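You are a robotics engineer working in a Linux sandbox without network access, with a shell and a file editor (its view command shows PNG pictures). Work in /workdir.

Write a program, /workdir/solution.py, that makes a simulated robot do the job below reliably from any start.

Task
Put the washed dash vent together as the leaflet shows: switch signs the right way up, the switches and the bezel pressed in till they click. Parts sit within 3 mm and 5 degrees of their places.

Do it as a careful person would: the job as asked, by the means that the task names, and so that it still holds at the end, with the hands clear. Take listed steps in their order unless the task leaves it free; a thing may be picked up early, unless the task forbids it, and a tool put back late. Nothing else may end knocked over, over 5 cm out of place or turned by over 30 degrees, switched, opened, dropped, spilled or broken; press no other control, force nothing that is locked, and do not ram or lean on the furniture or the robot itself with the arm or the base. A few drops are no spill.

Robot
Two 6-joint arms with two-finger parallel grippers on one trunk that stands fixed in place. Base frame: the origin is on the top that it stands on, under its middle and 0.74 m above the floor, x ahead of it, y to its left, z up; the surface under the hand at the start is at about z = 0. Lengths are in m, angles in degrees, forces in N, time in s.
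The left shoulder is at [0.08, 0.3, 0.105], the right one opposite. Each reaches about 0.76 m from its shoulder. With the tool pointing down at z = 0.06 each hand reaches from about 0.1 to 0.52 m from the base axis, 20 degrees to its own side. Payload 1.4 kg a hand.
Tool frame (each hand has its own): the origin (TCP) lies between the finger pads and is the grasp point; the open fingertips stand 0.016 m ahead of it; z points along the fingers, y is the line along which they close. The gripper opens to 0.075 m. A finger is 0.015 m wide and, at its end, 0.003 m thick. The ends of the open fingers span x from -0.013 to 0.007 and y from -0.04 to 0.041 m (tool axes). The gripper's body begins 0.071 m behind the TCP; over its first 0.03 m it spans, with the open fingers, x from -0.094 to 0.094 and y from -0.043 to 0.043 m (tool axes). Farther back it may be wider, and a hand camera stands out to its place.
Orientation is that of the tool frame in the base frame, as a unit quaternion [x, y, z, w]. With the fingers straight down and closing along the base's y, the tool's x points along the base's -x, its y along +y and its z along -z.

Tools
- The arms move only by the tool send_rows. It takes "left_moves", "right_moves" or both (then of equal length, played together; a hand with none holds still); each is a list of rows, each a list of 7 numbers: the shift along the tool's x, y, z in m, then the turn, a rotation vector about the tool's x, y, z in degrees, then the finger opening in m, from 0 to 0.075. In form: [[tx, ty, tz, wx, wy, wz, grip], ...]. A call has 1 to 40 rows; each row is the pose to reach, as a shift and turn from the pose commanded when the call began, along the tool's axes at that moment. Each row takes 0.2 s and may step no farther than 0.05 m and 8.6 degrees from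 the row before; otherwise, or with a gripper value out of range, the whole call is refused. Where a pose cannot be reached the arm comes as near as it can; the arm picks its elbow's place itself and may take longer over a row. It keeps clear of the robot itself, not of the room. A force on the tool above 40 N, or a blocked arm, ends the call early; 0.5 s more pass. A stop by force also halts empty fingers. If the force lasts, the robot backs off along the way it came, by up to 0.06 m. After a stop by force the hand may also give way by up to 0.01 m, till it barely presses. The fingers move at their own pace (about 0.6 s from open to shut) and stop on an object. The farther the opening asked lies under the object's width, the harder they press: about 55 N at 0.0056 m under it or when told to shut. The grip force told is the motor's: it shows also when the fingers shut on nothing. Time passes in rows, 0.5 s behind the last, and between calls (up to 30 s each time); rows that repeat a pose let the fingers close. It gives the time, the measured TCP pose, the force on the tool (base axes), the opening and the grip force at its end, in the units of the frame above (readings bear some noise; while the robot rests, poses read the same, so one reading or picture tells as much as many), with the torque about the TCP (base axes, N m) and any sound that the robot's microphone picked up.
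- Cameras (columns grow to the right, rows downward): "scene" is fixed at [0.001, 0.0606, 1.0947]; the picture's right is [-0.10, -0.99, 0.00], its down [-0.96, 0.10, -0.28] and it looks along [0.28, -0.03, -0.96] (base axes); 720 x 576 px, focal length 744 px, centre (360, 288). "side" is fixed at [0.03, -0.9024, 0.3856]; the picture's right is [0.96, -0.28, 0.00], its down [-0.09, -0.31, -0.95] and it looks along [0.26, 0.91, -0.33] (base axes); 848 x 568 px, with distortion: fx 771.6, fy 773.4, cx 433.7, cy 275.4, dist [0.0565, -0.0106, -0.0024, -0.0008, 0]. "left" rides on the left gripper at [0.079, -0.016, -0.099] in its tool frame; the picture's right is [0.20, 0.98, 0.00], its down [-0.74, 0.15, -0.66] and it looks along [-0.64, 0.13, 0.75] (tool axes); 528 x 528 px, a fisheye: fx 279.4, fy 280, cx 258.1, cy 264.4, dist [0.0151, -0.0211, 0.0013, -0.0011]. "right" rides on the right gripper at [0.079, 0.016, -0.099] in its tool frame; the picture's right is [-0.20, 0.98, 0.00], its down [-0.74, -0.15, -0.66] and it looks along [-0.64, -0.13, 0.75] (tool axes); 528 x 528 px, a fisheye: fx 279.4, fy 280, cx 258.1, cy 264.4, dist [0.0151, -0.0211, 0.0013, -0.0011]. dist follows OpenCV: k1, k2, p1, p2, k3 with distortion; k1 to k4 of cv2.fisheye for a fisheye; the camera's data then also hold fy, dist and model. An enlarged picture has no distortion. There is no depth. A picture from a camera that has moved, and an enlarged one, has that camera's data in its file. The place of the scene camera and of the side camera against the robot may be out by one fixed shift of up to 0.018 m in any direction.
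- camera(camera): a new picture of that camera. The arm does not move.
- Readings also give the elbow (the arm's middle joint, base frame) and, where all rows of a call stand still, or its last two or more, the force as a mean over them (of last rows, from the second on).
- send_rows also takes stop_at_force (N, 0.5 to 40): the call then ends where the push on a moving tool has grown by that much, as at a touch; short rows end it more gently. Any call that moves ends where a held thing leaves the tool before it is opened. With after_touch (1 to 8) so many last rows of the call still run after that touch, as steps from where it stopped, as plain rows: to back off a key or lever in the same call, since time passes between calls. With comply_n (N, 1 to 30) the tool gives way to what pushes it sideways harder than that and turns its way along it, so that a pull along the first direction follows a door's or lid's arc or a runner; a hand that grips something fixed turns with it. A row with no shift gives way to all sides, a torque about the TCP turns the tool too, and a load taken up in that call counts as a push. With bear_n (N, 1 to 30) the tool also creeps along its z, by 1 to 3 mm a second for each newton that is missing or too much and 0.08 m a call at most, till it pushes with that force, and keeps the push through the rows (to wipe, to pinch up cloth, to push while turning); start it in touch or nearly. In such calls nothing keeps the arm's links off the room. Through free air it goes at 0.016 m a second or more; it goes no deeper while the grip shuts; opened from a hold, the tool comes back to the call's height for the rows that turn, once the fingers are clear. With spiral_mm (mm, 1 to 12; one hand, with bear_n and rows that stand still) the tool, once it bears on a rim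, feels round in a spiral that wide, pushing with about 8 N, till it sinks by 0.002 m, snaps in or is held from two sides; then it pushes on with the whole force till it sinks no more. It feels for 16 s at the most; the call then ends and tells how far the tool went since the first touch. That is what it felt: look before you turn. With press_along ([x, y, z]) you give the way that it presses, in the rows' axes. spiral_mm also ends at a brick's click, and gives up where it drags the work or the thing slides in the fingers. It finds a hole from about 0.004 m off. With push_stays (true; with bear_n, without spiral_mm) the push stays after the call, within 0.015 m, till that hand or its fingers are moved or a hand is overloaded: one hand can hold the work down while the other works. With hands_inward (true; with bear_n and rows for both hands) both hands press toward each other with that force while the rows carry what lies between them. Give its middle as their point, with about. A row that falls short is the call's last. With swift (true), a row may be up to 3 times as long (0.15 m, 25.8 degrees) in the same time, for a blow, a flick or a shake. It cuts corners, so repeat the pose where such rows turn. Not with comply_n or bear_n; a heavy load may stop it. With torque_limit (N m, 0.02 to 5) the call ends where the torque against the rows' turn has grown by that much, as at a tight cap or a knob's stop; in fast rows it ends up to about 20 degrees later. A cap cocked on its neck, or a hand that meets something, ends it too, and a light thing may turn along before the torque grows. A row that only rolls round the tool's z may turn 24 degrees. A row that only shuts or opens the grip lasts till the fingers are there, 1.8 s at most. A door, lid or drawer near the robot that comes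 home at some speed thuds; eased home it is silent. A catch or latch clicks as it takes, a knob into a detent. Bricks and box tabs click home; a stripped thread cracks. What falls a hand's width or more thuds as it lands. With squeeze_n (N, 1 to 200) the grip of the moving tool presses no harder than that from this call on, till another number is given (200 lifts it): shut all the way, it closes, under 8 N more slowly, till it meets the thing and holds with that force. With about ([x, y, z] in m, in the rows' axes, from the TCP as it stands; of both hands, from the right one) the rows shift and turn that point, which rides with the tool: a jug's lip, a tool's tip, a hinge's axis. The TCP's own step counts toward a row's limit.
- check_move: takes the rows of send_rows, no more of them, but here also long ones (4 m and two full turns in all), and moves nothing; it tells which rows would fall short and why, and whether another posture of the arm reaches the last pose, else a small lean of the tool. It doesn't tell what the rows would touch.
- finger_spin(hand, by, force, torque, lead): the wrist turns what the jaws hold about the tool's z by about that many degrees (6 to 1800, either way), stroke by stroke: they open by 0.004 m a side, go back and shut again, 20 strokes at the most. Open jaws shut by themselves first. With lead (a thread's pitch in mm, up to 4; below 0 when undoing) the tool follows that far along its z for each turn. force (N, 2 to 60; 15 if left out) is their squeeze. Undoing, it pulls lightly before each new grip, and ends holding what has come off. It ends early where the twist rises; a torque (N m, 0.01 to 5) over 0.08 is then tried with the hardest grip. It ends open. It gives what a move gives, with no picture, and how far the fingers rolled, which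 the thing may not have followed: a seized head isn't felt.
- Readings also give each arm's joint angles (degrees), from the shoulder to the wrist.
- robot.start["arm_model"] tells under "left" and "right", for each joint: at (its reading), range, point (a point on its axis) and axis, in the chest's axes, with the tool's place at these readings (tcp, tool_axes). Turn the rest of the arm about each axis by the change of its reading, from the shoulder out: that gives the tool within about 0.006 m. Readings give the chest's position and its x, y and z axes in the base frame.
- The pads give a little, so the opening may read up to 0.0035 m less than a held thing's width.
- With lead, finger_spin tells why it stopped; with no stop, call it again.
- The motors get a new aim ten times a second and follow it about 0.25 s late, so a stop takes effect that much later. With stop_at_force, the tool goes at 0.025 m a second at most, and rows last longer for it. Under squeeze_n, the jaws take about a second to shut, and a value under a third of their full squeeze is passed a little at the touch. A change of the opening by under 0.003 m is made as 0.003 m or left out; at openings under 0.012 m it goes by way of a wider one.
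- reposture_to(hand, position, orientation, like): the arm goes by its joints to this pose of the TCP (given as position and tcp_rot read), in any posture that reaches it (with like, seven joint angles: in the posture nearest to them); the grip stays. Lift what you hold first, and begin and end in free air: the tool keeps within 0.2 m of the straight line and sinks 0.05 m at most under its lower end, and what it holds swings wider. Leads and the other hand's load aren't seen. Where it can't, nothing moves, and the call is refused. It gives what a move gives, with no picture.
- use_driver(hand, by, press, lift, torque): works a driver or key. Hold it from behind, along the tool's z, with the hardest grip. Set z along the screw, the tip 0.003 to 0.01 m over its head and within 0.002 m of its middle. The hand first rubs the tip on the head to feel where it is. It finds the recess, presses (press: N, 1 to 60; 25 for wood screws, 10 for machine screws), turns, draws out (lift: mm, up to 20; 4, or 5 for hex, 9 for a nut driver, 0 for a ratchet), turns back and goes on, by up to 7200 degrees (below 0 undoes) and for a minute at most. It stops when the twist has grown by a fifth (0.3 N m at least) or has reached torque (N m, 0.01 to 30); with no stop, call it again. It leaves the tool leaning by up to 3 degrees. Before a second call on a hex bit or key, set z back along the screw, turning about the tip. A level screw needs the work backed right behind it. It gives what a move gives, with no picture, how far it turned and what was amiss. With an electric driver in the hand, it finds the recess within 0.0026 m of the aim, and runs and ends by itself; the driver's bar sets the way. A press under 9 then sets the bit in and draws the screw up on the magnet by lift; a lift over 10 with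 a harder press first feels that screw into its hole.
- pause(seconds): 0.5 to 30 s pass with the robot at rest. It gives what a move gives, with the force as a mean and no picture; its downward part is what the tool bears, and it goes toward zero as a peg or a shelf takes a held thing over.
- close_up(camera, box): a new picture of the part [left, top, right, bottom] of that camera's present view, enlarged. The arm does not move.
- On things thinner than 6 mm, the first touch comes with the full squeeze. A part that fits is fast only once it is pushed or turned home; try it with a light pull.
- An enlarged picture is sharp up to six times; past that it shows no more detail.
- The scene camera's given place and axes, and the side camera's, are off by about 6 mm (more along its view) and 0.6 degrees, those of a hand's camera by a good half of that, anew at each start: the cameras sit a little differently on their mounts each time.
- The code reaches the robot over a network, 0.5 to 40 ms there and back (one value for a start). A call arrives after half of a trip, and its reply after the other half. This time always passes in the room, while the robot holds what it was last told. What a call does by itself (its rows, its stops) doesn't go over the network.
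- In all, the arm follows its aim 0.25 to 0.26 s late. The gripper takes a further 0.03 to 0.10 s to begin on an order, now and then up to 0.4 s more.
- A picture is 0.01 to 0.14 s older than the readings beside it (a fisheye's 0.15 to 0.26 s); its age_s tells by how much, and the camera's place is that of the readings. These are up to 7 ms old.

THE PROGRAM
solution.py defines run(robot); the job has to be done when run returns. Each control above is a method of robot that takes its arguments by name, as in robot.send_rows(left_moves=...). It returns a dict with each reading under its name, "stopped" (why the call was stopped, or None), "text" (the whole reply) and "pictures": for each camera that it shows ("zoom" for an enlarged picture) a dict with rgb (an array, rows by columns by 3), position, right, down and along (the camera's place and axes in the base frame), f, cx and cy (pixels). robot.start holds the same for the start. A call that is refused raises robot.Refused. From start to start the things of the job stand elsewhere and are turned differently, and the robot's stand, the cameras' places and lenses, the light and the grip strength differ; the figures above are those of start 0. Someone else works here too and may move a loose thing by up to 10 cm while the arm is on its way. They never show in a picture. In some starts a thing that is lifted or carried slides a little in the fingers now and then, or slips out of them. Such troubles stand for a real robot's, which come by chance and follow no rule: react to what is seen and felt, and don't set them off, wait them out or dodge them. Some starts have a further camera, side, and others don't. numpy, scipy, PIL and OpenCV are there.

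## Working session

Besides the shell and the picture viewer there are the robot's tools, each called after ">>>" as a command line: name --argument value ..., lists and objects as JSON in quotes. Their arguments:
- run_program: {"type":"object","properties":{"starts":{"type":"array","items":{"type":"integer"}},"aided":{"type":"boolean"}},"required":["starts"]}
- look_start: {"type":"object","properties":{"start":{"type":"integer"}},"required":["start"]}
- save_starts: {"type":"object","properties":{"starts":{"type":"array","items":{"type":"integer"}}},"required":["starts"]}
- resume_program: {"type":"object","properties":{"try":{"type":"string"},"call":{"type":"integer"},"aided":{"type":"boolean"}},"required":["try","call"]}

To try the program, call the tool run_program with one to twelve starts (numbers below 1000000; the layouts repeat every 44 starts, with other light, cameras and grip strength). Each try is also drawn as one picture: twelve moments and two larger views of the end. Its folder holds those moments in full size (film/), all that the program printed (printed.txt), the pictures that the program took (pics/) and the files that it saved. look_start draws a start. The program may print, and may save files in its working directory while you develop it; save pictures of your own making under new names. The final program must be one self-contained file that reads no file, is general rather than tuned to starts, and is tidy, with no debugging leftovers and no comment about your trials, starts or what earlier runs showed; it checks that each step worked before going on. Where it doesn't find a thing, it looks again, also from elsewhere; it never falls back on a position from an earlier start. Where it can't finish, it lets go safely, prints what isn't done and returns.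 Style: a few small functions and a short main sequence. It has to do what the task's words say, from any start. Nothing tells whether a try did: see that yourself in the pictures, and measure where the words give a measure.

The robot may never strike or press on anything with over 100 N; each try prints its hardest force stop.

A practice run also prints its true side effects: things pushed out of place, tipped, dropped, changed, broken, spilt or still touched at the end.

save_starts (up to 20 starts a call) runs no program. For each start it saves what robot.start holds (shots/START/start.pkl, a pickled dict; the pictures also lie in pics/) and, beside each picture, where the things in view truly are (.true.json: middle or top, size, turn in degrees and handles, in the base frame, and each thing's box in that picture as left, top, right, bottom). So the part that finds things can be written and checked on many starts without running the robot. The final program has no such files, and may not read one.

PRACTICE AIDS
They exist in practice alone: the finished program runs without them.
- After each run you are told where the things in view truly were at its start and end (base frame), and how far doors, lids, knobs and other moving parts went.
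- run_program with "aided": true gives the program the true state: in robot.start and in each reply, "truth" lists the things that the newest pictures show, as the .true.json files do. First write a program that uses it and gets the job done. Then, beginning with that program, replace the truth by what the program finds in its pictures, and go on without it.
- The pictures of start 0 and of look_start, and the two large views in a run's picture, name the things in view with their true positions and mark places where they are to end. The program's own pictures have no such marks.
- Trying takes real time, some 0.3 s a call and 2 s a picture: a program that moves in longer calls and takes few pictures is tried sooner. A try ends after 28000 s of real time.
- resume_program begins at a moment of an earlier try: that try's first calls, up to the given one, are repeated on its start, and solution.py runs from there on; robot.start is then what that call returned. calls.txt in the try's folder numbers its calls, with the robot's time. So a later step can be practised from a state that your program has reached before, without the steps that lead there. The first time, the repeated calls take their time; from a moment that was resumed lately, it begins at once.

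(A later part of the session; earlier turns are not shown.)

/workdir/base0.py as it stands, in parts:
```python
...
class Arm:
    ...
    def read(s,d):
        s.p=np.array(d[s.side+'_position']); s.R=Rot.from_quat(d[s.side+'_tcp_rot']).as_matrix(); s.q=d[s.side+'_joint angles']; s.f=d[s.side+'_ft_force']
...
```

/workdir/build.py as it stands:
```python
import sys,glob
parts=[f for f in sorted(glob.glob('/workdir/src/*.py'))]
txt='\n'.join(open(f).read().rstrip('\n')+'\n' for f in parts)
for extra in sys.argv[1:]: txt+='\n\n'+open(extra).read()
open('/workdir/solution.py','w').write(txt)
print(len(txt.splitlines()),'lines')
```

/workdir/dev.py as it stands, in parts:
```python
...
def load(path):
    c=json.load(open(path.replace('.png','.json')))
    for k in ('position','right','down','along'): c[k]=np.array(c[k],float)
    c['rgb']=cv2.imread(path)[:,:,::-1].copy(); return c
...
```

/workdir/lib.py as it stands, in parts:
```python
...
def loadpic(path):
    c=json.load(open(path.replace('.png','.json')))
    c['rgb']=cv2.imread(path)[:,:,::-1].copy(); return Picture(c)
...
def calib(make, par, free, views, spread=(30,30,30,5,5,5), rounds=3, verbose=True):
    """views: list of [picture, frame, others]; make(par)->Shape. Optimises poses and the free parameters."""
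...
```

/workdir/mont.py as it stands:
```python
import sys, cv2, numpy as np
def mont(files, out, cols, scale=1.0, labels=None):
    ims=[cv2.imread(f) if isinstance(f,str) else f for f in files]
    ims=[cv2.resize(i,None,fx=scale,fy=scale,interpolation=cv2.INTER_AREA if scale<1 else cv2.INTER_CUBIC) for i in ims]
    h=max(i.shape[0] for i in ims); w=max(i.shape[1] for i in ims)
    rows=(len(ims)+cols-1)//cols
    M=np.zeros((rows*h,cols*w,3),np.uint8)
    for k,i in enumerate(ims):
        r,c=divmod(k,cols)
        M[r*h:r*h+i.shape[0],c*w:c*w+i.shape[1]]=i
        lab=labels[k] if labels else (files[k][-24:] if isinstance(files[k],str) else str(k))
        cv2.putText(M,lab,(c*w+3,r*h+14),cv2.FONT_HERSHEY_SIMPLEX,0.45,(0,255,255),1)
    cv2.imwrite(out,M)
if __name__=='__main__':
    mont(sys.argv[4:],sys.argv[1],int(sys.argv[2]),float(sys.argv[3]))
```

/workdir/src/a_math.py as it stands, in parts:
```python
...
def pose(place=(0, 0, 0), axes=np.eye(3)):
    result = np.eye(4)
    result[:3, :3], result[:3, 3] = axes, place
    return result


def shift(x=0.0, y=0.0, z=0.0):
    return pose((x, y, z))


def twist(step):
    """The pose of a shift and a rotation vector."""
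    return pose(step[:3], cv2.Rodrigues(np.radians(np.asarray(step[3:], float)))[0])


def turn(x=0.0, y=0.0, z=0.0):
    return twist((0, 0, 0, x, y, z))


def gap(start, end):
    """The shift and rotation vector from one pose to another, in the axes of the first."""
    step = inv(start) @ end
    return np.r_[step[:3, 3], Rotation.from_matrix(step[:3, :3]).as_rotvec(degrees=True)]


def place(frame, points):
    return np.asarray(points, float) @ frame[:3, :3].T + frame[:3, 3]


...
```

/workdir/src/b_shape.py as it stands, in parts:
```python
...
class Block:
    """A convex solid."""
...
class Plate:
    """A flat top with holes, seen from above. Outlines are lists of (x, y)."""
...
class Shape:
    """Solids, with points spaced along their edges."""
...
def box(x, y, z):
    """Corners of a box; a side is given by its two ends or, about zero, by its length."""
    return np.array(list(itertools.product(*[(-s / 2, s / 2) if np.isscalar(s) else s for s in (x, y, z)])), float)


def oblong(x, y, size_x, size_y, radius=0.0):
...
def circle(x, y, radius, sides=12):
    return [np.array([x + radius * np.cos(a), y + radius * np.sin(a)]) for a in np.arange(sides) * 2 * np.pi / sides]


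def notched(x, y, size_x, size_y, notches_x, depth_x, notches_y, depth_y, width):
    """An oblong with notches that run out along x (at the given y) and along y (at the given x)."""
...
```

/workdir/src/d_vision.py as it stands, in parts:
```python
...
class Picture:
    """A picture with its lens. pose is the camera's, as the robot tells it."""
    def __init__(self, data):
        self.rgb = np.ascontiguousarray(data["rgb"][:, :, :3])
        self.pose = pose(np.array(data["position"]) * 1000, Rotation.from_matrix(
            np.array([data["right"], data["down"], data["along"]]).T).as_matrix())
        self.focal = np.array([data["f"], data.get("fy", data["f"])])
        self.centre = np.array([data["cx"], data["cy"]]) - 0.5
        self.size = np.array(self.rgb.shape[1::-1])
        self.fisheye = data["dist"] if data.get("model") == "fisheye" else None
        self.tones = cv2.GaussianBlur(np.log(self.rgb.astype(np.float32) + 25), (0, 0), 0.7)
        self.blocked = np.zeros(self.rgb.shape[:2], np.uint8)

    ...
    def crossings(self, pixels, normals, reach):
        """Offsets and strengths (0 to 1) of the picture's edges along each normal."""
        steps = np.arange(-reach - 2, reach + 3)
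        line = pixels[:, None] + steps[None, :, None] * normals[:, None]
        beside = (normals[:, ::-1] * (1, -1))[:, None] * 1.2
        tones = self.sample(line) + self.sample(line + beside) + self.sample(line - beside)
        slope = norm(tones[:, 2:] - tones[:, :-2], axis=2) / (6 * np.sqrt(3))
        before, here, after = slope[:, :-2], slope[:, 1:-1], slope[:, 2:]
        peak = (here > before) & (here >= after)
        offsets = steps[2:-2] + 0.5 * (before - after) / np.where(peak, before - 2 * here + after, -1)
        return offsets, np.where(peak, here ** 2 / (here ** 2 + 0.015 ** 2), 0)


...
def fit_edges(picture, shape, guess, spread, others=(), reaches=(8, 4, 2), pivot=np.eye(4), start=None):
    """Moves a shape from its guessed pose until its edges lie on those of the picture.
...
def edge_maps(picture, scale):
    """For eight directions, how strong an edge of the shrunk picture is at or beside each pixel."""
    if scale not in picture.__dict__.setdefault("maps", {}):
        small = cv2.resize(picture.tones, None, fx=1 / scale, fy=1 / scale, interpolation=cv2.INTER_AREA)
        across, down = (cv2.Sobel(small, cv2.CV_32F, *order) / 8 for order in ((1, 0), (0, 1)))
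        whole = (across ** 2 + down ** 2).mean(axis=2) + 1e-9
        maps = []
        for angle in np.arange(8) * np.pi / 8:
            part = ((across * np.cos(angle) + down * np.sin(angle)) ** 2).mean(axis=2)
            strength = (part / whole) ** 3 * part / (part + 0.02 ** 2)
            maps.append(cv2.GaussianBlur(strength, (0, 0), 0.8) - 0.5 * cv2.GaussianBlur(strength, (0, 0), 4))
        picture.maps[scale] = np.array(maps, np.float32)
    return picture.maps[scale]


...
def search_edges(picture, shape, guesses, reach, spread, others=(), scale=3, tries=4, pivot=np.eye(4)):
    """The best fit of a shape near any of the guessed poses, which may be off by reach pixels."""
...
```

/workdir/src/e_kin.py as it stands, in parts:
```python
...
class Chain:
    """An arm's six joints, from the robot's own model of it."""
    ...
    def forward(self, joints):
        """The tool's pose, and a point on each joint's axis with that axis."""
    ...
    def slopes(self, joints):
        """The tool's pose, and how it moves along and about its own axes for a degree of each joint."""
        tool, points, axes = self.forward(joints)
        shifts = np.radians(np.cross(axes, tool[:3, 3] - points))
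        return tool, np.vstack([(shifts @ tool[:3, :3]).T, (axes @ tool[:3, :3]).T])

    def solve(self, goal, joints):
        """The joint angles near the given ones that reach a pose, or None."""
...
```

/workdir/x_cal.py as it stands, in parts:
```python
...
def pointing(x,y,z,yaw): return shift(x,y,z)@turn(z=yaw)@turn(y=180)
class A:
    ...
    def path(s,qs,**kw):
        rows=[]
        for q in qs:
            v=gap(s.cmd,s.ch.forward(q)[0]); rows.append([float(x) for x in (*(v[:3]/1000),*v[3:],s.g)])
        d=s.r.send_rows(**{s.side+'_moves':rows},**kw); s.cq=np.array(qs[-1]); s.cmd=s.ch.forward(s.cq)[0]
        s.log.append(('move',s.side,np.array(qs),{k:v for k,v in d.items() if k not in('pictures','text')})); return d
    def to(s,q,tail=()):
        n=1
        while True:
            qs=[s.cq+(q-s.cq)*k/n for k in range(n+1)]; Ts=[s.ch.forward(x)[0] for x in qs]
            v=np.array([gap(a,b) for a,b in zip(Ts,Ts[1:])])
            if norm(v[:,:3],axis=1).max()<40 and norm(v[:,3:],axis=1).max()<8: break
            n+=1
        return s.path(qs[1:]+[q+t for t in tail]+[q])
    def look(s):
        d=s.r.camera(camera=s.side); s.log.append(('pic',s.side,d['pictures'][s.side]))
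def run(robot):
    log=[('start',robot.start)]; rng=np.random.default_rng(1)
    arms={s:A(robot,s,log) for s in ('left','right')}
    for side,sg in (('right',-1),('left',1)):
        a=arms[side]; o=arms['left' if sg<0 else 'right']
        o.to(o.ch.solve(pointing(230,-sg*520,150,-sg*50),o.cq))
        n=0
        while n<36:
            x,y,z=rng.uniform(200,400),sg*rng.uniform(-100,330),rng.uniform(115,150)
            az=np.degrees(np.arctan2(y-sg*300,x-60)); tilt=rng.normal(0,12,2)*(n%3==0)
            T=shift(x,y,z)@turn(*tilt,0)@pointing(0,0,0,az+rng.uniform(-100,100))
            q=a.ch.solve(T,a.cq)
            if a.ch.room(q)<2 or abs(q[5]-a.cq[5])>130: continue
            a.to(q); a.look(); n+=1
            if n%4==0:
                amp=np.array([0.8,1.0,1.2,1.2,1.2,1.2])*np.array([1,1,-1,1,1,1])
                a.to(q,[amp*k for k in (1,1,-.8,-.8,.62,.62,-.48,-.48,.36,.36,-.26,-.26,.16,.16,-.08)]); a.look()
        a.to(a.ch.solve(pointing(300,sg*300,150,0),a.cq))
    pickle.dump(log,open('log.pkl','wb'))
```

```bash
cd /workdir; ls; ls src runs runs/007_start0; cat > t3.py <<'EOF'
from lib import *
import t2
class Mute(Block):
    def __init__(s,c): super().__init__(c); s.edges=[]
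def make(p):
    S=t2.make(p); return Shape(*S.solids, Mute(box(p['W']-1,p['L']-1,(0,p['top']-0.3))), Mute(box(50,330,(0,27))),spacing=2)
def crude_block(pic,side):
    # rough finger mask in the fisheye picture
    polys={'right':[[(183,243),(200,290),(212,395),(335,400),(350,330),(335,217),(345,217),(400,290),(465,345),(430,440),(370,528),(200,528),(85,405),(105,350),(160,290)]],
           'left':[[(182,208),(188,280),(168,392),(315,378),(312,300),(330,235),(360,290),(425,385),(360,470),(310,528),(160,528),(100,400),(65,330),(125,280)]]}[side]
    cv2.fillPoly(pic.blocked,[np.array(p) for p in polys],1); pic.blocked=cv2.dilate(pic.blocked,np.ones((25,25)))
if __name__=='__main__':
    S=make(t2.par); W=shift(270,30,0); out={}
    for run in ('007_start0','007_start8'):
        log=pickle.load(open(f'runs/{run}/log.pkl','rb')); rec=[]
        for e in log:
            if e[0]=='move': mv=e
            if e[0]=='pic':
                pic=Picture(e[2]); crude_block(pic,e[1]); g=inv(pic.pose)@W
                piv=inv(g)@shift(z=130)
                gs=[g@piv@turn(z=a)@shift(z=b)@inv(piv) for a in (-5,-2.5,0,2.5,5) for b in (-8,0,8)]
                f=search_edges(pic,S,gs,36,(20,20,20,6,6,6),scale=2,pivot=piv)
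                rec.append(dict(side=e[1],pic=e[2],frame=f.frame,sup=f.support,qs=mv[2],d=mv[3]))
        print(run,np.round([r['sup'] for r in rec],2)); out[run]=(log[0][1],rec)
    pickle.dump(out,open('cal1.pkl','wb'))
EOF
python3 t3.py
```

```text
base0.py
build.py
dev.py
lib.py
mont.py
pics
runs
shots
solution.py
src
start0
t1.py
t2.py
v
x_cal.py
runs:
001_start0
003_start0
004_start0
004_start8
005_start0
006_start0
006_start5
006_start8
007_start0
007_start8

runs/007_start0:
calls.txt
film
film.png
log.pkl
pics
printed.txt
solution.py

src:
a_math.py
b_shape.py
d_vision.py
e_kin.py
007_start0 [0.81 0.76 0.85 0.83 0.84 0.77 0.82 0.86 0.69 0.8  0.82 0.82 0.76 0.8  0.78 0.81 0.74 0.85 0.77 0.78 0.75 0.87 0.83 0.87 0.87 0.85 0.89 0.79 0.79 0.79 0.82 0.75 0.86
 0.82 0.81 0.85 0.81 0.75 0.73 0.53 0.81 0.83 0.77 0.79 0.8  0.9  0.87 0.82 0.85 0.86 0.83 0.83 0.77 0.83 0.84 0.77 0.82 0.74 0.8  0.8  0.84 0.84 0.84 0.83 0.83 0.76
 0.81 0.86 0.82 0.8  0.77 0.84 0.8  0.81 0.8  0.82 0.8  0.78 0.73 0.73 0.84 0.81 0.83 0.76 0.74 0.83 0.75 0.85 0.86 0.86]
007_start8 [0.81 0.81 0.86 0.85 0.83 0.78 0.81 0.9  0.78 0.79 0.81 0.81 0.73 0.79 0.8  0.83 0.84 0.83 0.79 0.79 0.79 0.91 0.83 0.85 0.84 0.85 0.88 0.81 0.79 0.77 0.81 0.8  0.86
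 0.83 0.83 0.86 0.81 0.78 0.77 0.74 0.78 0.9  0.78 0.83 0.82 0.88 0.92 0.85 0.89 0.9  0.9  0.8  0.86 0.89 0.9  0.8  0.86 0.84 0.82 0.82 0.88 0.85 0.9  0.85 0.86 0.84
 0.86 0.89 0.87 0.88 0.84 0.86 0.83 0.86 0.87 0.84 0.79 0.83 0.79 0.78 0.88 0.85 0.86 0.84 0.82 0.87 0.82 0.83 0.92 0.91]
```

```bash
cd /workdir; cat > t4.py <<'EOF'
from lib import *
from t3 import Mute, crude_block
import t2
def make(p):
    holes=[]; ox,oy=p['ox'],p['oy']
    for s in (1,-1):
        holes+=[notched(0,s*p['cy'],p['cx_'],p['cw'],(-p['sy'],p['sy']),p['sd'],(-p['lx'],0,p['lx']),p['ld'],p['w']),
                notched(0,s*p['wy'],p['wl'],p['ww'],(),0,(0,),p['wd'],p['wa'])]
        holes+=[circle(x*p['px'],s*p['py'],p['pr']) for x in (1,-1)]
    holes+=[oblong(x*p['kx'],0,p['kl'],p['kw']) for x in (-1,0,1)]
    so=[Plate(oblong(0,0,p['W'],p['L'],p['r']),holes,p['top'],0)]
    so.append(Plate(oblong(0,0,p['bW'],p['bL'],2),[],p['bt'],0))
    so.append(Plate(oblong(p['lrx']+ox,p['lry']+oy,p['lrl'],p['lrw'],3),[oblong(x+ox,275+oy,p['lsw'],p['lsl']) for x in (44,108)],p['rt'],0))
    so.append(Plate(oblong(p['srx']+ox,p['sry']+oy,p['srl'],p['srw'],3),[oblong(165+ox,-275+y+oy,p['pl'],p['pw']) for y in (-52,0,52)]+[oblong(115+ox,-275+y+oy,p['ql'],p['qw']) for y in (-25,25)],p['rt'],0))
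    return Shape(*so, Mute(box(p['W']-1,p['L']-1,(0,p['top']-0.3))), Mute(box(50,335,(0,27))),spacing=2)
par=dict(t2.par,ox=0,oy=0)
out=pickle.load(open('cal1.pkl','rb')); views=[]
for run,(st,rec) in out.items():
    for r in rec[::3]:
        if r['sup']>0.75:
            pic=Picture(r['pic']); crude_block(pic,r['side']); views.append([pic,r['frame'],()])
S=make(par); W=shift(270,30,0)
for run in ('004_start8','004_start0'):
    pic=loadpic(f'runs/{run}/pics/013_zoom.png'); g=inv(pic.pose)@W
    fit=search_edges(pic,S,[g],50,(30,30,30,5,5,5),scale=2); views.append([pic,fit.frame,()])
    for n in (4,5,6,9,10,11,12):
        views.append([loadpic(f'runs/{run}/pics/{n:03d}_zoom.png'),fit.frame,()])
        views[-1][1]=fit_edges(views[-1][0],S,fit.frame,(5,5,5,1,1,1)).frame
free=[k for k in par if k not in('rt',)]
par=calib(make,par,free,views,rounds=4)
pickle.dump(par,open('par_fix.pkl','wb'))
EOF
time python3 t4.py
```

```text
support [0.9  0.93 0.9  0.84 0.78 0.93 0.83 0.93 0.94 0.9  0.9  0.88 0.91 0.86 0.89 0.9  0.88 0.89 0.89 0.87 0.85 0.85 0.83 0.83 0.9  0.88 0.88 0.92 0.91 0.84 0.93 0.86 0.94
 0.92 0.91 0.88 0.89 0.92 0.87 0.88 0.93 0.85 0.95 0.91 0.92 0.88 0.87 0.94 0.88 0.85 0.87 0.93 0.85 0.86 0.93 0.92 0.95 0.93 0.95 0.97 0.92 0.91 0.93 0.85 0.86 0.85
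 0.87 0.92 0.79 0.86]
cy=66.96(0.02), cx_=75.76(0.02), cw=85.82(0.03), sy=18.98(0.01), sd=7.97(0.03), lx=22.97(0.02), ld=6.94(0.02), w=4.41(0.02), wy=130.94(0.03), wl=33.67(0.06), ww=10.74(0.03), wd=5.00(0.04), wa=5.36(0.05), px=36.01(0.03), py=130.99(0.04), pr=3.14(0.02), kx=26.98(0.02), kl=17.80(0.03), kw=21.83(0.03), W=99.89(0.03), L=293.82(0.06), r=6.04(0.11), top=68.27(0.04), bW=116.03(0.03), bL=339.57(0.06), bt=6.97(0.06), lrx=59.80(0.03), lry=274.93(0.04), lrl=210.11(0.06), lrw=115.95(0.05), lsw=5.26(0.02), lsl=85.06(0.08), srx=69.69(0.03), sry=-274.86(0.02), srl=244.49(0.06), srw=159.84(0.04), pl=18.71(0.04), pw=22.69(0.04), ql=25.79(0.07), qw=10.13(0.04), ox=0.13(0.03), oy=-0.07(0.04)
real	0m40.742s
user	1m3.958s
sys	0m0.797s
```

```bash
cd /workdir; python3 - <<'EOF'
s=open('src/d_vision.py').read()
s=s.replace("self.tones = cv2.GaussianBlur(np.log(self.rgb.astype(np.float32) + 25), (0, 0), 0.7)","self.tones = cv2.GaussianBlur(self.rgb.astype(np.float32) + 25, (0, 0), 0.7)")
s=s.replace("""        slope = norm(tones[:, 2:] - tones[:, :-2], axis=2) / (6 * np.sqrt(3))
""","""        slope = norm(tones[:, 2:] - tones[:, :-2], axis=2) / 2
""")
s=s.replace("""        return offsets, np.where(peak, here ** 2 / (here ** 2 + 0.015 ** 2), 0)""","""        contrast = here / norm(tones[:, 2:-2], axis=2)
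        return offsets, np.where(peak, contrast ** 2 / (contrast ** 2 + 0.015 ** 2), 0)""")
s=s.replace("small = cv2.resize(picture.tones, None,","small = cv2.resize(np.log(picture.tones), None,")
open('src/d_vision.py','w').write(s)
EOF
time python3 t4.py | tail -1
```

```text
cy=66.97(0.02), cx_=75.87(0.02), cw=85.92(0.03), sy=18.98(0.01), sd=7.99(0.03), lx=22.98(0.02), ld=6.96(0.02), w=4.53(0.02), wy=130.95(0.03), wl=33.84(0.06), ww=10.89(0.03), wd=5.00(0.04), wa=5.50(0.06), px=35.99(0.03), py=130.96(0.04), pr=3.31(0.02), kx=26.98(0.02), kl=17.94(0.02), kw=21.95(0.03), W=99.92(0.03), L=293.85(0.06), r=6.01(0.10), top=68.22(0.04), bW=116.12(0.03), bL=339.58(0.06), bt=6.95(0.06), lrx=59.84(0.03), lry=274.96(0.04), lrl=210.11(0.06), lrw=115.94(0.05), lsw=5.36(0.02), lsl=85.14(0.08), srx=69.78(0.03), sry=-274.92(0.02), srl=244.33(0.06), srw=159.84(0.04), pl=18.88(0.04), pw=22.85(0.04), ql=26.03(0.06), qw=10.36(0.04), ox=0.10(0.03), oy=-0.06(0.04)
real	0m47.516s
user	1m11.805s
sys	0m0.522s
```

```bash
cd /workdir; cat > src/c_parts.py <<'EOF'

# ---------------------------------------------------------------- the vent
# The work frame lies on the table under the housing's middle, with y along the housing.

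TOP, RACK_TOP = 68.0, 12.0


def unseen(corners):
    block = Block(corners)
    block.edges = []
    return block


def housing_top():
    holes = [oblong(x, 0, 18, 22) for x in (-27, 0, 27)]
    for side in (1, -1):
        holes += [notched(0, side * 67, 76, 86, (-19, 19), 8, (-23, 0, 23), 7, 4.6),
                  notched(0, side * 131, 34, 11, (), 0, (0,), 5, 5.6),
                  circle(36, side * 131, 3.35), circle(-36, side * 131, 3.35)]
    return Plate(oblong(0, 0, 100, 294, 6), holes, TOP, 0)


def racks():
    pockets = [oblong(165, y, 19, 23) for y in (-327, -275, -223)] + [oblong(115, y, 26, 10.4) for y in (-300, -250)]
    return [Plate(oblong(60, 275, 210, 116, 3), [oblong(x, 275, 5.4, 85.2) for x in (44, 108)], RACK_TOP, 0),
            Plate(oblong(69.8, -275, 244.4, 160, 3), pockets, RACK_TOP, 0)]


HOUSING = Shape(housing_top(), spacing=1.5)
RACKS = Shape(*racks(), spacing=2)
FIXTURES = Shape(*HOUSING.solids, *RACKS.solids, Plate(oblong(0, 0, 116, 339.6, 2), [], 7, 0),
                 unseen(box(99, 293, (0, TOP - 0.3))), unseen(box(50, 335, (0, 27))), spacing=2)

EOF
cat > t5.py <<'EOF'
from lib import *
from t3 import crude_block
out=pickle.load(open('cal1.pkl','rb')); W=shift(270,30,0); res={}
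for run,(st,rec) in out.items():
    for side in ('right','left'):
        ch=Chain(st['arm_model'][side],pose(np.array(st['chest position'])*1000,np.array(st['chest axes']).T))
        X=inv(ch.tool)@Picture(st['pictures'][side]).pose; print(run,side,X[:3].ravel().round(4).tolist())
        rows=[]
        for r in rec:
            if r['side']!=side or r['sup']<0.72: continue
            pic=Picture(r['pic']); crude_block(pic,side)
            f=fit_edges(pic,FIXTURES,r['frame'],(20,20,20,5,5,5),reaches=(4,2,2))
            qr=np.array(r['d'][side+'_joint angles'])[ch.used]
            q=ch.solve(pic.pose@inv(X),qr)
            true=W@inv(f.frame)@inv(X)
            rows.append(dict(q=q,qr=qr,qs=r['qs'],true=true,d=r['d'],know=f.knowledge,frame=f.frame))
        res[run,side]=(ch,X,rows)
        print(' q-qr mean',np.mean([r['q']-r['qr'] for r in rows],0),'sd',np.std([r['q']-r['qr'] for r in rows],0))
        e=np.array([r['q']-r['qs'][-1] for r in rows]); dith=np.array([len(r['qs'])==17 and abs(r['qs'][0]-r['qs'][-1]).max()<1e-6 for r in rows])
        print(' q-cmd plain mean',e[~dith].mean(0),'sd',e[~dith].std(0)); print(' q-cmd dither mean',e[dith].mean(0),'sd',e[dith].std(0))
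        e=np.array([ch.solve(r['true'],r['q'])-r['q'] for r in rows]); print(' true-q mean',e.mean(0),'sd',e.std(0))
        e=np.array([gap(ch.forward(r['q'])[0],r['true']) for r in rows]); print(' tool err mean',e.mean(0),'sd',e.std(0))
pickle.dump({k:(out[k[0]][0]['arm_model'][k[1]],v[1],v[2]) for k,v in res.items()},open('cal2.pkl','wb'))
EOF
python3 t5.py
```

```text
007_start0 right [-0.203, -0.7377, -0.6438, 78.4232, 0.9792, -0.1518, -0.1348, 17.627, 0.0017, -0.6578, 0.7532, -100.1394]
 q-qr mean [ 0.    0.18 -0.2   0.04  0.05  0.01] sd [0.13 0.31 0.33 0.16 0.07 0.13]
 q-cmd plain mean [-0.06  0.23 -0.27  0.11  0.05 -0.03] sd [0.36 0.66 0.69 0.47 0.29 0.43]
 q-cmd dither mean [ 0.07  0.11  0.04  0.07  0.07 -0.02] sd [0.16 0.34 0.34 0.16 0.07 0.11]
 true-q mean [ 0.89 -2.01  3.32 -2.92  1.53  4.19] sd [0.45 0.55 0.95 0.71 0.3  0.49]
 tool err mean [ 1.81  2.47  4.22  0.64 -0.92  3.35] sd [1.49 2.09 1.6  1.41 1.38 0.24]
007_start0 left [0.2028, -0.7377, -0.644, 78.8003, 0.9792, 0.1544, 0.1314, -16.4002, 0.0025, -0.6572, 0.7537, -99.6604]
 q-qr mean [ 0.01 -0.05  0.01 -0.02  0.03  0.  ] sd [0.04 0.06 0.06 0.1  0.07 0.05]
 q-cmd plain mean [ 0.    0.01 -0.16  0.1   0.04  0.03] sd [0.43 0.67 0.71 0.5  0.29 0.51]
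 q-cmd dither mean [-0.07  0.17  0.    0.03  0.04 -0.08] sd [0.13 0.11 0.24 0.18 0.04 0.13]
 true-q mean [-0.62 -0.12 -0.16  1.03 -0.82  0.65] sd [0.27 0.25 0.41 0.2  0.19 0.22]
 tool err mean [ 3.31  0.13 -1.67  0.44  0.56 -1.23] sd [1.77 2.64 1.34 0.66 0.66 0.24]
007_start8 right [-0.2039, -0.7379, -0.6434, 80.0314, 0.979, -0.154, -0.1336, 16.0024, -0.0005, -0.6571, 0.7538, -100.1242]
 q-qr mean [ 0.09 -0.09  0.13 -0.06  0.01  0.09] sd [0.17 0.12 0.16 0.08 0.05 0.17]
 q-cmd plain mean [ 0.02 -0.04  0.1  -0.04  0.05  0.02] sd [0.37 0.71 0.85 0.52 0.36 0.58]
 q-cmd dither mean [ 0.04 -0.01  0.19 -0.03 -0.01  0.04] sd [0.18 0.15 0.29 0.17 0.09 0.2 ]
 true-q mean [-1.02  0.86 -1.13  1.75 -0.5  -2.52] sd [0.59 0.69 0.89 0.46 0.17 0.57]
 tool err mean [ 3.48 -5.58 -0.88 -0.32  0.94 -1.52] sd [2.67 2.08 1.31 1.11 0.67 0.29]
007_start8 left [0.2021, -0.7382, -0.6436, 79.0582, 0.9794, 0.1523, 0.1328, -16.3216, 0.0, -0.6572, 0.7537, -99.7648]
 q-qr mean [-0.04 -0.    0.02 -0.01  0.01 -0.04] sd [0.06 0.04 0.07 0.05 0.05 0.06]
 q-cmd plain mean [-0.06  0.03  0.02 -0.03 -0.01 -0.06] sd [0.38 0.69 0.76 0.49 0.36 0.53]
 q-cmd dither mean [-0.04  0.24 -0.01  0.05  0.   -0.03] sd [0.07 0.16 0.2  0.14 0.09 0.11]
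 true-q mean [ 0.57 -0.78  1.74 -1.74  0.75  0.53] sd [0.27 0.51 0.38 0.34 0.37 0.33]
 tool err mean [ 0.19 -0.42  4.34 -0.42 -0.79  0.  ] sd [1.29 1.   1.13 0.49 0.66 0.3 ]
```

```bash
cd /workdir; cat > t6.py <<'EOF'
from lib import *
out=pickle.load(open('cal1.pkl','rb'))
for run,(st,rec) in out.items():
    for side in ('right','left'):
        ch=Chain(st['arm_model'][side],pose(np.array(st['chest position'])*1000,np.array(st['chest axes']).T))
        A=[];B=[]
        for r in rec:
            if r['side']!=side: continue
            d=r['d']; T=pose(np.array(d[side+'_position'])*1000,Rotation.from_quat(d[side+'_tcp_rot']).as_matrix())
            A.append(gap(ch.forward(np.array(d[side+'_joint angles'])[ch.used])[0],T))
            X=inv(T)@Picture(r['pic']).pose; B.append(np.r_[X[:3,3],Rotation.from_matrix(X[:3,:3]).as_rotvec(degrees=True)])
        print(run,side,'fk-read',np.mean(A,0),np.std(A,0)); print('   X',np.mean(B,0),np.std(B,0))
        if run=='007_start0' and side=='right': print(np.c_[np.array(B)[:12],np.array(A)[:12]])
for s in range(8):
    st=pickle.load(open(f'shots/{s}/start.pkl','rb'))
    for side in ('right','left'):
        T=pose(np.array(st[side+'_position'])*1000,Rotation.from_quat(st[side+'_tcp_rot']).as_matrix()); X=inv(T)@Picture(st['pictures'][side]).pose
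        p=st['pictures'][side]
        print(s,side,np.r_[X[:3,3],Rotation.from_matrix(X[:3,:3]).as_rotvec(degrees=True)],p['f'],p['fy'],p['cx'],p['cy'],p['dist'],p['rgb'].shape)
EOF
python3 t6.py
```

```text
007_start0 right fk-read [ 0.05  0.06 -0.04 -0.01 -0.    0.01] [0.24 0.21 0.21 0.06 0.07 0.06]
   X [  78.39   16.75 -100.16  -29.46  -36.3    96.8 ] [0.68 0.94 0.17 0.12 0.09 0.06]
[[  78.63   17.57 -100.48  -29.36  -36.42   96.78   -0.16    0.2    -0.15   -0.11   -0.12   -0.07]
 [  78.52   17.74 -100.22  -29.45  -36.45   96.73   -0.28   -0.25   -0.1    -0.09   -0.09    0.04]
 [  79.     14.84 -100.08  -29.45  -36.13   96.87    0.12    0.13   -0.08    0.      0.04    0.01]
 [  78.45   15.84 -100.41  -29.24  -36.29   96.93   -0.19    0.05   -0.2    -0.05   -0.05    0.  ]
 [  78.35   15.49 -100.37  -29.46  -36.17   96.9    -0.1    -0.04   -0.14    0.11    0.      0.01]
 [  78.59   15.02 -100.2   -29.48  -36.14   96.84   -0.19    0.29    0.25   -0.01    0.08    0.05]
 [  77.53   16.03 -100.41  -29.21  -36.21   96.76   -0.16    0.09    0.32   -0.08   -0.1     0.13]
 [  77.74   16.53  -99.66  -29.44  -36.35   96.81   -0.07    0.15    0.15   -0.03    0.1    -0.03]
 [  77.97   16.78 -100.1   -29.41  -36.29   96.7     0.18    0.29   -0.01    0.01    0.04    0.04]
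 [  77.99   16.83 -100.17  -29.51  -36.36   96.69    0.34    0.23    0.03    0.04    0.15    0.06]
 [  78.4    15.48 -100.1   -29.36  -36.14   96.82   -0.2    -0.08    0.3    -0.06   -0.05    0.02]
 [  79.47   17.84 -100.14  -29.6   -36.31   96.8     0.54    0.25    0.     -0.     -0.     -0.02]]
007_start0 left fk-read [ 0.04  0.11 -0.08  0.    0.01 -0.01] [0.2  0.25 0.19 0.06 0.06 0.07]
   X [ 78.92 -16.42 -99.78 -34.36 -28.06  74.68] [0.2  0.24 0.18 0.11 0.08 0.06]
007_start8 right fk-read [-0.02 -0.06 -0.02  0.   -0.01 -0.  ] [0.2  0.21 0.21 0.06 0.06 0.05]
   X [  79.59   16.5  -100.07  -29.51  -36.28   96.87] [0.49 0.83 0.17 0.06 0.06 0.05]
007_start8 left fk-read [-0.01 -0.08  0.01  0.01 -0.01 -0.  ] [0.21 0.18 0.24 0.06 0.06 0.07]
   X [ 79.02 -16.21 -99.78 -34.36 -27.97  74.76] [0.25 0.24 0.17 0.06 0.05 0.05]
0 right [  78.34   17.38 -100.21  -29.45  -36.33   96.77] 279.4 280.0 258.1 264.4 [ 0.02 -0.02  0.   -0.  ] (528, 528, 3)
0 left [ 78.6  -16.5  -99.75 -34.34 -28.07  74.67] 279.4 280.0 258.1 264.4 [ 0.02 -0.02  0.   -0.  ] (528, 528, 3)
1 right [  78.08   16.2  -100.02  -29.65  -36.28   96.72] 279.4 280.0 258.1 264.4 [ 0.02 -0.02  0.   -0.  ] (528, 528, 3)
1 left [ 79.13 -16.64 -99.64 -34.46 -28.03  74.56] 279.4 280.0 258.1 264.4 [ 0.02 -0.02  0.   -0.  ] (528, 528, 3)
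2 right [ 79.14  17.45 -99.6  -29.45 -36.41  96.88] 279.4 280.0 258.1 264.4 [ 0.02 -0.02  0.   -0.  ] (528, 528, 3)
2 left [ 79.   -16.5  -99.63 -34.31 -28.12  74.74] 279.4 280.0 258.1 264.4 [ 0.02 -0.02  0.   -0.  ] (528, 528, 3)
3 right [  79.69   16.47 -100.09  -29.4   -36.09   96.78] 279.4 280.0 258.1 264.4 [ 0.02 -0.02  0.   -0.  ] (528, 528, 3)
3 left [  78.73  -16.14 -100.01  -34.19  -27.81   74.71] 279.4 280.0 258.1 264.4 [ 0.02 -0.02  0.   -0.  ] (528, 528, 3)
4 right [  79.95   15.95 -100.    -29.59  -36.25   96.74] 279.4 280.0 258.1 264.4 [ 0.02 -0.02  0.   -0.  ] (528, 528, 3)
4 left [ 78.71 -16.3  -99.7  -34.39 -28.05  74.61] 279.4 280.0 258.1 264.4 [ 0.02 -0.02  0.   -0.  ] (528, 528, 3)
5 right [  79.05   15.55 -100.2   -29.42  -36.38   96.74] 279.4 280.0 258.1 264.4 [ 0.02 -0.02  0.   -0.  ] (528, 528, 3)
5 left [ 79.23 -16.14 -99.79 -34.08 -27.97  74.58] 279.4 280.0 258.1 264.4 [ 0.02 -0.02  0.   -0.  ] (528, 528, 3)
6 right [ 77.77  16.69 -99.93 -29.53 -36.35  96.63] 279.4 280.0 258.1 264.4 [ 0.02 -0.02  0.   -0.  ] (528, 528, 3)
6 left [ 78.83 -16.24 -99.83 -34.33 -28.04  74.63] 279.4 280.0 258.1 264.4 [ 0.02 -0.02  0.   -0.  ] (528, 528, 3)
7 right [  79.78   15.67 -100.03  -29.46  -36.27   96.83] 279.4 280.0 258.1 264.4 [ 0.02 -0.02  0.   -0.  ] (528, 528, 3)
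7 left [ 78.9  -16.3  -99.8  -34.31 -28.05  74.64] 279.4 280.0 258.1 264.4 [ 0.02 -0.02  0.   -0.  ] (528, 528, 3)
```

```bash
cd /workdir; cat > t7.py <<'EOF'
from lib import *
from scipy.optimize import least_squares
D=pickle.load(open('cal2.pkl','rb'))
def readq(ch,d,side):
    q=np.array(d[side+'_joint angles'])[ch.used]; T=pose(np.array(d[side+'_position'])*1000,Rotation.from_quat(d[side+'_tcp_rot']).as_matrix())
    tool,J=ch.slopes(q); w=np.array([1,1,1,1,1,1.])**2
    return q+np.linalg.solve(J.T@(J*w[:,None])+np.eye(6)*1.5,J.T@(w*gap(tool,T)))
def grav(ch,q):
    T,P,A=ch.forward(q)
    ms=[((P[1]+P[2])/2,1.5,1),((P[2]+P[3])/2,1.0,2),(P[4],0.5,3),(place(T,[0,0,-110]),0.9,5)]
    return np.array([sum(m*9.81e-3*np.cross(c-P[i],[0,0,-1])@A[i] for c,m,k in ms if k>=i) for i in range(6)])
for (run,side),(am,X,rows) in D.items():
    ch=Chain(am,shift(z=105))
    Q=np.array([readq(ch,r['d'],side) for r in rows]); C=np.array([r['true']@X for r in rows]); G=np.array([grav(ch,q) for q in Q])
    E=np.array([r['qs'][-1] for r in rows])-Q
    sg=1 if side=='right' else -1
    X0=X.copy(); X0[:3,3]=(79,16.3*sg,-99.8)
    def run_(feats,name):
        F=np.stack(feats,2) if feats else np.zeros((len(Q),6,0)); n=F.shape[2]
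        def res(p,raw=False):
            k=p[18:].reshape(6,n); dq=p[:6]+(F*k).sum(2)
            r=np.array([gap(twist(p[12:18])@ch.forward(q+d)[0],c@inv(X0@twist(p[6:12]))) for q,d,c in zip(Q,dq,C)])
            if raw: return r
            return np.r_[(r/np.array([.5,.5,.5,.15,.15,.15])).ravel(),p[:6]/3,p[6:9]/3,p[9:12]/.4,p[12:15]/2,p[15:18]/.2,p[18:]/1]
        s=least_squares(res,np.zeros(18+6*n),loss='soft_l1',f_scale=2); p=s.x
        print(' ',name,'sd',res(p,True).std(0),'| dq',p[:6],'X',p[6:12],'B',p[12:18]); 
        if n: print('      k',*p[18:].reshape(6,n).T)
        return res(p,True)
    print(run,side)
    run_([],'const')
    run_([G],'grav')
    run_([G,E],'grav+lag')
    run_([G,E,np.radians(Q-Q.mean(0)),np.radians(Q-Q.mean(0))**2],'grav+lag+poly')
EOF
time python3 t7.py
```

```text
007_start0 right
  const sd [0.5  0.44 0.42 0.13 0.13 0.15] | dq [ 0.34  0.41 -0.14 -1.48  1.16  3.41] X [-0.98 -1.48 -0.88  0.32  0.14  0.24] B [-4.51 -0.54 -6.23 -0.27 -0.79 -0.18]
  grav sd [0.43 0.47 0.25 0.1  0.1  0.15] | dq [ 0.37 -0.2   1.03 -1.69  1.21  3.43] X [-1.04 -2.   -0.29  0.51  0.12  0.23] B [-4.06 -0.11 -4.58 -0.23 -0.79 -0.16]
      k [-0.    0.06 -0.18  0.58  0.43  0.14]
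  grav+lag sd [0.39 0.37 0.24 0.09 0.09 0.1 ] | dq [ 0.36 -0.11  1.04 -1.7   1.19  3.41] X [-0.96 -2.16 -0.05  0.48  0.13  0.24] B [-4.31 -0.27 -4.35 -0.24 -0.79 -0.17]
      k [ 0.    0.05 -0.19  0.54  0.35 -0.07] [-0.27 -0.03 -0.03 -0.08 -0.09 -0.13]
  grav+lag+poly sd [0.38 0.32 0.24 0.08 0.09 0.1 ] | dq [ 0.37 -0.46  1.62 -2.06  1.2   3.43] X [-0.94 -2.11 -0.1   0.48  0.13  0.23] B [-4.54 -0.43 -2.73 -0.22 -0.81 -0.18]
      k [-0.    0.12 -0.25  0.57  0.34 -0.32] [-0.25 -0.02 -0.02 -0.08 -0.06 -0.11] [-0.09 -0.66 -0.12  0.08 -0.28 -0.02] [ 0.06  0.46 -0.16 -0.11 -0.1  -0.01]
007_start0 left
  const sd [0.63 0.59 0.41 0.14 0.19 0.18] | dq [-0.57  0.26  0.19  0.65 -1.47  0.8 ] X [ 0.12  2.31 -5.35 -0.02  0.17  0.12] B [ 3.84  2.94 -6.5   0.28 -0.69 -0.12]
  grav sd [0.63 0.59 0.33 0.13 0.14 0.18] | dq [-0.52 -0.16  0.59  0.3  -1.33  0.86] X [ 0.18  0.77 -3.99  0.2   0.19  0.13] B [ 3.89  2.53 -2.53  0.19 -0.62 -0.13]
      k [-0.    0.04 -0.01  0.6   0.55  0.31]
  grav+lag sd [0.54 0.47 0.32 0.13 0.13 0.12] | dq [-0.46 -0.06  0.59  0.26 -1.33  0.91] X [ 0.33  0.36 -3.51  0.15  0.17  0.12] B [ 3.77  2.68 -1.61  0.17 -0.64 -0.12]
      k [ 0.    0.04 -0.01  0.57  0.37  0.41] [-0.29 -0.05 -0.03 -0.04 -0.35 -0.21]
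  grav+lag+poly sd [0.53 0.45 0.31 0.12 0.12 0.11] | dq [-0.44 -0.22  0.48  0.44 -1.33  0.9 ] X [ 0.34  0.15 -3.27  0.13  0.18  0.13] B [ 4.05  2.55 -1.96  0.15 -0.65 -0.13]
      k [ 0.    0.06 -0.01  0.63  0.34  0.58] [-0.29 -0.05 -0.02 -0.06 -0.27 -0.21] [ 0.07 -0.09  0.03 -0.07 -0.37  0.01] [-0.09  0.04 -0.22 -0.82 -0.46  0.03]
007_start8 right
  const sd [0.79 0.77 0.74 0.21 0.22 0.25] | dq [-0.57  0.1   0.32  1.39 -1.05 -1.95] X [-3.68  1.69 -5.39 -0.03 -0.05  0.04] B [ 6.51 -0.65 -6.76 -0.34 -0.54  0.18]
  grav sd [0.71 0.74 0.52 0.16 0.19 0.25] | dq [-0.55 -0.58  1.99  1.03 -0.97 -1.94] X [-3.78  0.59 -4.48  0.37 -0.08  0.03] B [ 6.98 -0.05 -3.56 -0.26 -0.56  0.2 ]
      k [-0.    0.07 -0.27  1.22  0.96 -0.36]
  grav+lag sd [0.57 0.59 0.48 0.13 0.17 0.16] | dq [-0.56 -0.34  1.91  0.87 -1.06 -1.98] X [-3.74 -0.04 -3.56  0.3  -0.08  0.05] B [ 6.54 -0.38 -2.08 -0.3  -0.64  0.19]
      k [-0.    0.06 -0.24  1.06  0.77 -0.71] [-0.45 -0.14 -0.11 -0.15 -0.24 -0.26]
  grav+lag+poly sd [0.59 0.58 0.45 0.12 0.17 0.16] | dq [-0.58 -0.76  1.86  1.29 -1.05 -1.96] X [-3.71 -0.33 -3.09  0.24 -0.08  0.05] B [ 6.45 -0.39 -3.19 -0.28 -0.66  0.19]
      k [-0.    0.14 -0.33  1.04  0.59 -0.85] [-0.45 -0.15 -0.13 -0.15 -0.22 -0.26] [-0.05 -0.55  0.14 -0.22 -0.35 -0.02] [ 0.16  0.15  0.18 -0.06 -0.37 -0.03]
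007_start8 left
  const sd [0.73 0.59 0.49 0.16 0.23 0.27] | dq [-0.12  0.47  0.37 -0.68 -0.11 -0.12] X [-0.2  -1.46  0.92 -0.33  0.08  0.09] B [ 0.16  0.41 -5.4   0.25 -1.06  0.  ]
  grav sd [0.7  0.6  0.36 0.13 0.16 0.27] | dq [-0.05 -0.13  1.08 -0.91  0.05 -0.04] X [-0.14 -2.84  2.06 -0.05  0.11  0.11] B [ 0.37 -0.16 -2.19  0.13 -1.01 -0.02]
      k [-0.    0.06 -0.1   0.66  0.74  0.32]
  grav+lag sd [0.64 0.51 0.34 0.12 0.15 0.17] | dq [-0.02 -0.06  1.3  -1.08  0.04 -0.01] X [-0.06 -2.88  2.13 -0.08  0.11  0.11] B [ 0.29 -0.09 -1.36  0.11 -1.04 -0.01]
      k [ 0.    0.06 -0.11  0.59  0.66 -0.21] [-0.32 -0.1  -0.08 -0.1  -0.17 -0.39]
  grav+lag+poly sd [0.62 0.51 0.32 0.11 0.14 0.17] | dq [-0.03 -0.63  1.79 -1.12  0.04 -0.03] X [-0.05 -2.79  2.26 -0.14  0.12  0.11] B [ 0.33 -0.3  -1.08  0.1  -1.04 -0.02]
      k [-0.    0.15 -0.19  0.58  0.52 -0.17] [-0.31 -0.09 -0.06 -0.09 -0.1  -0.43] [ 0.02 -0.8  -0.12 -0.06 -0.46  0.03] [-0.08  0.04 -0.12 -0.24 -0.34  0.  ]
real	1m35.820s
user	1m40.275s
sys	0m0.131s
```

```bash
cd /workdir; python3 - <<'EOF'
s=open('x_cal.py').read()
s=s[:s.index('def run(robot):')]+'''def run(robot):
    log=[('start',robot.start)]; rng=np.random.default_rng(1)
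    a=A(robot,'right',log); q0=a.ch.solve(pointing(270,-20,125,0),a.cq); a.to(q0); a.look()
    sg=np.array([1,1,-1,1,1,1.]); q=q0.copy()
    for s in [1]*20+[-1]*30+[1]*10:
        q=q+s*0.1*sg; a.path([q])
    log.append(('mark',))
    for ramp in (1,3,6):
        for k in range(8):
            s=sg*(1 if k%2 else -1); qq=q0+rng.normal(0,.3,6)
            a.path([qq-s*1.6]*2+[qq-s*1.6*(1-i/ramp) for i in range(1,ramp+1)]+[qq]); a.look()
    log.append(('mark',))
    for k in range(4):
        a.path([qq]*10)
    log.append(('mark',))
    amp=np.array([0.6,1.0,1.1,0.8,0.5,0.8])*sg
    for mode in range(3):
      for k in range(6):
        qq=q0+rng.normal(0,.5,6)
        if mode==0: ks=[(1.4-0.06*i)*(-1)**i for i in range(20)]
        if mode==1: ks=[(1.2-0.05*(i//2))*(-1)**(i//2) for i in range(30)]
        if mode==2: ks=[(2.0-0.05*i)*(-1)**i for i in range(36)]
        a.path([qq+amp*x for x in ks]+[qq]); a.look()
    pickle.dump(log,open('log.pkl','wb'))
'''
open('x_fr.py','w').write(s)
EOF
python3 build.py x_fr.py
```

```text
442 lines
```

>>> run_program --starts '[0]'

```text
start 0: the program ran to its end; ended at 220 s after 150 calls; force stops 0; side effects: none; picture: runs/008_start0/film.png
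truly, at the start (base frame, m): short vane middle [0.24, -0.245, 0.016], turned -90.0 degrees; short vane middle [0.272, -0.245, 0.016], turned -90.0 degrees; short vane middle [0.304, -0.245, 0.016], turned -90.0 degrees; short vane middle [0.336, -0.245, 0.016], turned -90.0 degrees; long vane middle [0.25, 0.305, 0.017], turned -90.0 degrees; long vane middle [0.282, 0.305, 0.017], turned -90.0 degrees; long vane middle [0.346, 0.305, 0.017], turned -90.0 degrees; long vane middle [0.41, 0.305, 0.017], turned -90.0 degrees; slider vane middle [0.045, 0.116, 0.004], turned 163.0 degrees; slider vane middle [0.512, 0.361, 0.004], turned -80.0 degrees; vent thumbwheel middle [0.184, -0.027, 0.015], turned -65.0 degrees; vent thumbwheel middle [0.125, -0.254, 0.015], turned -21.0 degrees; hazard switch middle [0.491, -0.252, 0.014], turned 159.0 degrees; demister switch middle [0.302, -0.417, 0.014], turned 41.0 degrees; lock switch middle [0.431, -0.153, 0.014], turned -171.0 degrees; vent bezel middle [0.412, 0.044, 0.009], turned -89.0 degrees
truly, at the end (base frame, m): short vane middle [0.24, -0.245, 0.016], turned -90.0 degrees; short vane middle [0.272, -0.245, 0.016], turned -90.0 degrees; short vane middle [0.304, -0.245, 0.016], turned -90.0 degrees; short vane middle [0.336, -0.245, 0.016], turned -90.0 degrees; long vane middle [0.25, 0.305, 0.017], turned -90.0 degrees; long vane middle [0.282, 0.305, 0.017], turned -90.0 degrees; long vane middle [0.346, 0.305, 0.017], turned -90.0 degrees; long vane middle [0.41, 0.305, 0.017], turned -90.0 degrees; slider vane middle [0.045, 0.116, 0.004], turned 163.0 degrees; slider vane middle [0.512, 0.361, 0.004], turned -80.0 degrees; vent thumbwheel middle [0.184, -0.027, 0.015], turned -65.0 degrees; vent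 thumbwheel middle [0.125, -0.254, 0.015], turned -21.0 degrees; hazard switch middle [0.491, -0.252, 0.014], turned 159.0 degrees; demister switch middle [0.302, -0.417, 0.014], turned 41.0 degrees; lock switch middle [0.431, -0.153, 0.014], turned -171.0 degrees; vent bezel middle [0.412, 0.044, 0.009], turned -89.0 degrees
```

```bash
cd /workdir; cat > t8.py <<'EOF'
from lib import *
from t3 import crude_block
def readq(ch,d,side):
    q=np.array(d[side+'_joint angles'])[ch.used]; T=pose(np.array(d[side+'_position'])*1000,Rotation.from_quat(d[side+'_tcp_rot']).as_matrix())
    tool,J=ch.slopes(q)
    return q+np.linalg.solve(J.T@J+np.eye(6)*1.5,J.T@gap(tool,T))
if __name__=='__main__':
    log=pickle.load(open(sorted(glob.glob('runs/*/log.pkl'))[-1],'rb')); ch=Chain(log[0][1]['arm_model']['right'],shift(z=105))
    sg=np.array([1,1,-1,1,1,1.]); sec=0; R=[[],[],[],[]]; fr=None; X=None
    for e in log[1:]:
        if e[0]=='mark': sec+=1
        if e[0]=='move': R[sec].append([e[2][-1],readq(ch,e[3],'right'),None])
        if e[0]=='pic':
            pic=Picture(e[2]); crude_block(pic,'right'); T=ch.forward(R[sec][-1][1])[0]
            if fr is None:
                g=inv(pic.pose)@shift(270,30,0); piv=inv(g)@shift(z=130)
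                f=search_edges(pic,FIXTURES,[g@piv@turn(z=a)@inv(piv) for a in (-5,-2.5,0,2.5,5)],36,(20,20,20,6,6,6),scale=2,pivot=piv); X=inv(T)@pic.pose; fr=T@X@f.frame
            f=fit_edges(pic,FIXTURES,inv(T@X)@fr,(20,20,20,5,5,5)); R[sec][-1][2]=gap(T,fr@inv(f.frame)@inv(X))
    q0=R[0][0][0]
    import matplotlib; matplotlib.use('Agg'); import matplotlib.pyplot as plt
    c=np.array([(r[0]-q0)*sg for r in R[0]]); m=np.array([(r[1]-q0)*sg for r in R[0]])
    fig,ax=plt.subplots(2,3,figsize=(12,6))
    for i in range(6): ax.flat[i].plot(c[:,i],m[:,i],'.-'); ax.flat[i].grid()
    plt.tight_layout(); plt.savefig('v/a.png',dpi=80)
    for k in range(3):
        for s in (0,1):
            rr=R[1][8*k+s:8*k+8:2]; e=np.array([(r[1]-r[0])*sg for r in rr]); t=np.array([r[2] for r in rr]); print('ramp',k,s,e.mean(0),e.std(0),'| cam',t.mean(0),t.std(0))
    for r in R[2]: print((r[1]-r[0])*sg)
    for k in range(3):
        rr=R[3][6*k:6*k+6]; e=np.array([(r[1]-r[0])*sg for r in rr]); t=np.array([r[2] for r in rr]); print('dither',k,e.mean(0),e.std(0),'| cam',t.mean(0),t.std(0))
EOF
python3 t8.py
```

```text
Traceback (most recent call last):
  File "/workdir/t8.py", line 20, in <module>
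    import matplotlib; matplotlib.use('Agg'); import matplotlib.pyplot as plt
    ^^^^^^^^^^^^^^^^^
ModuleNotFoundError: No module named 'matplotlib'
```

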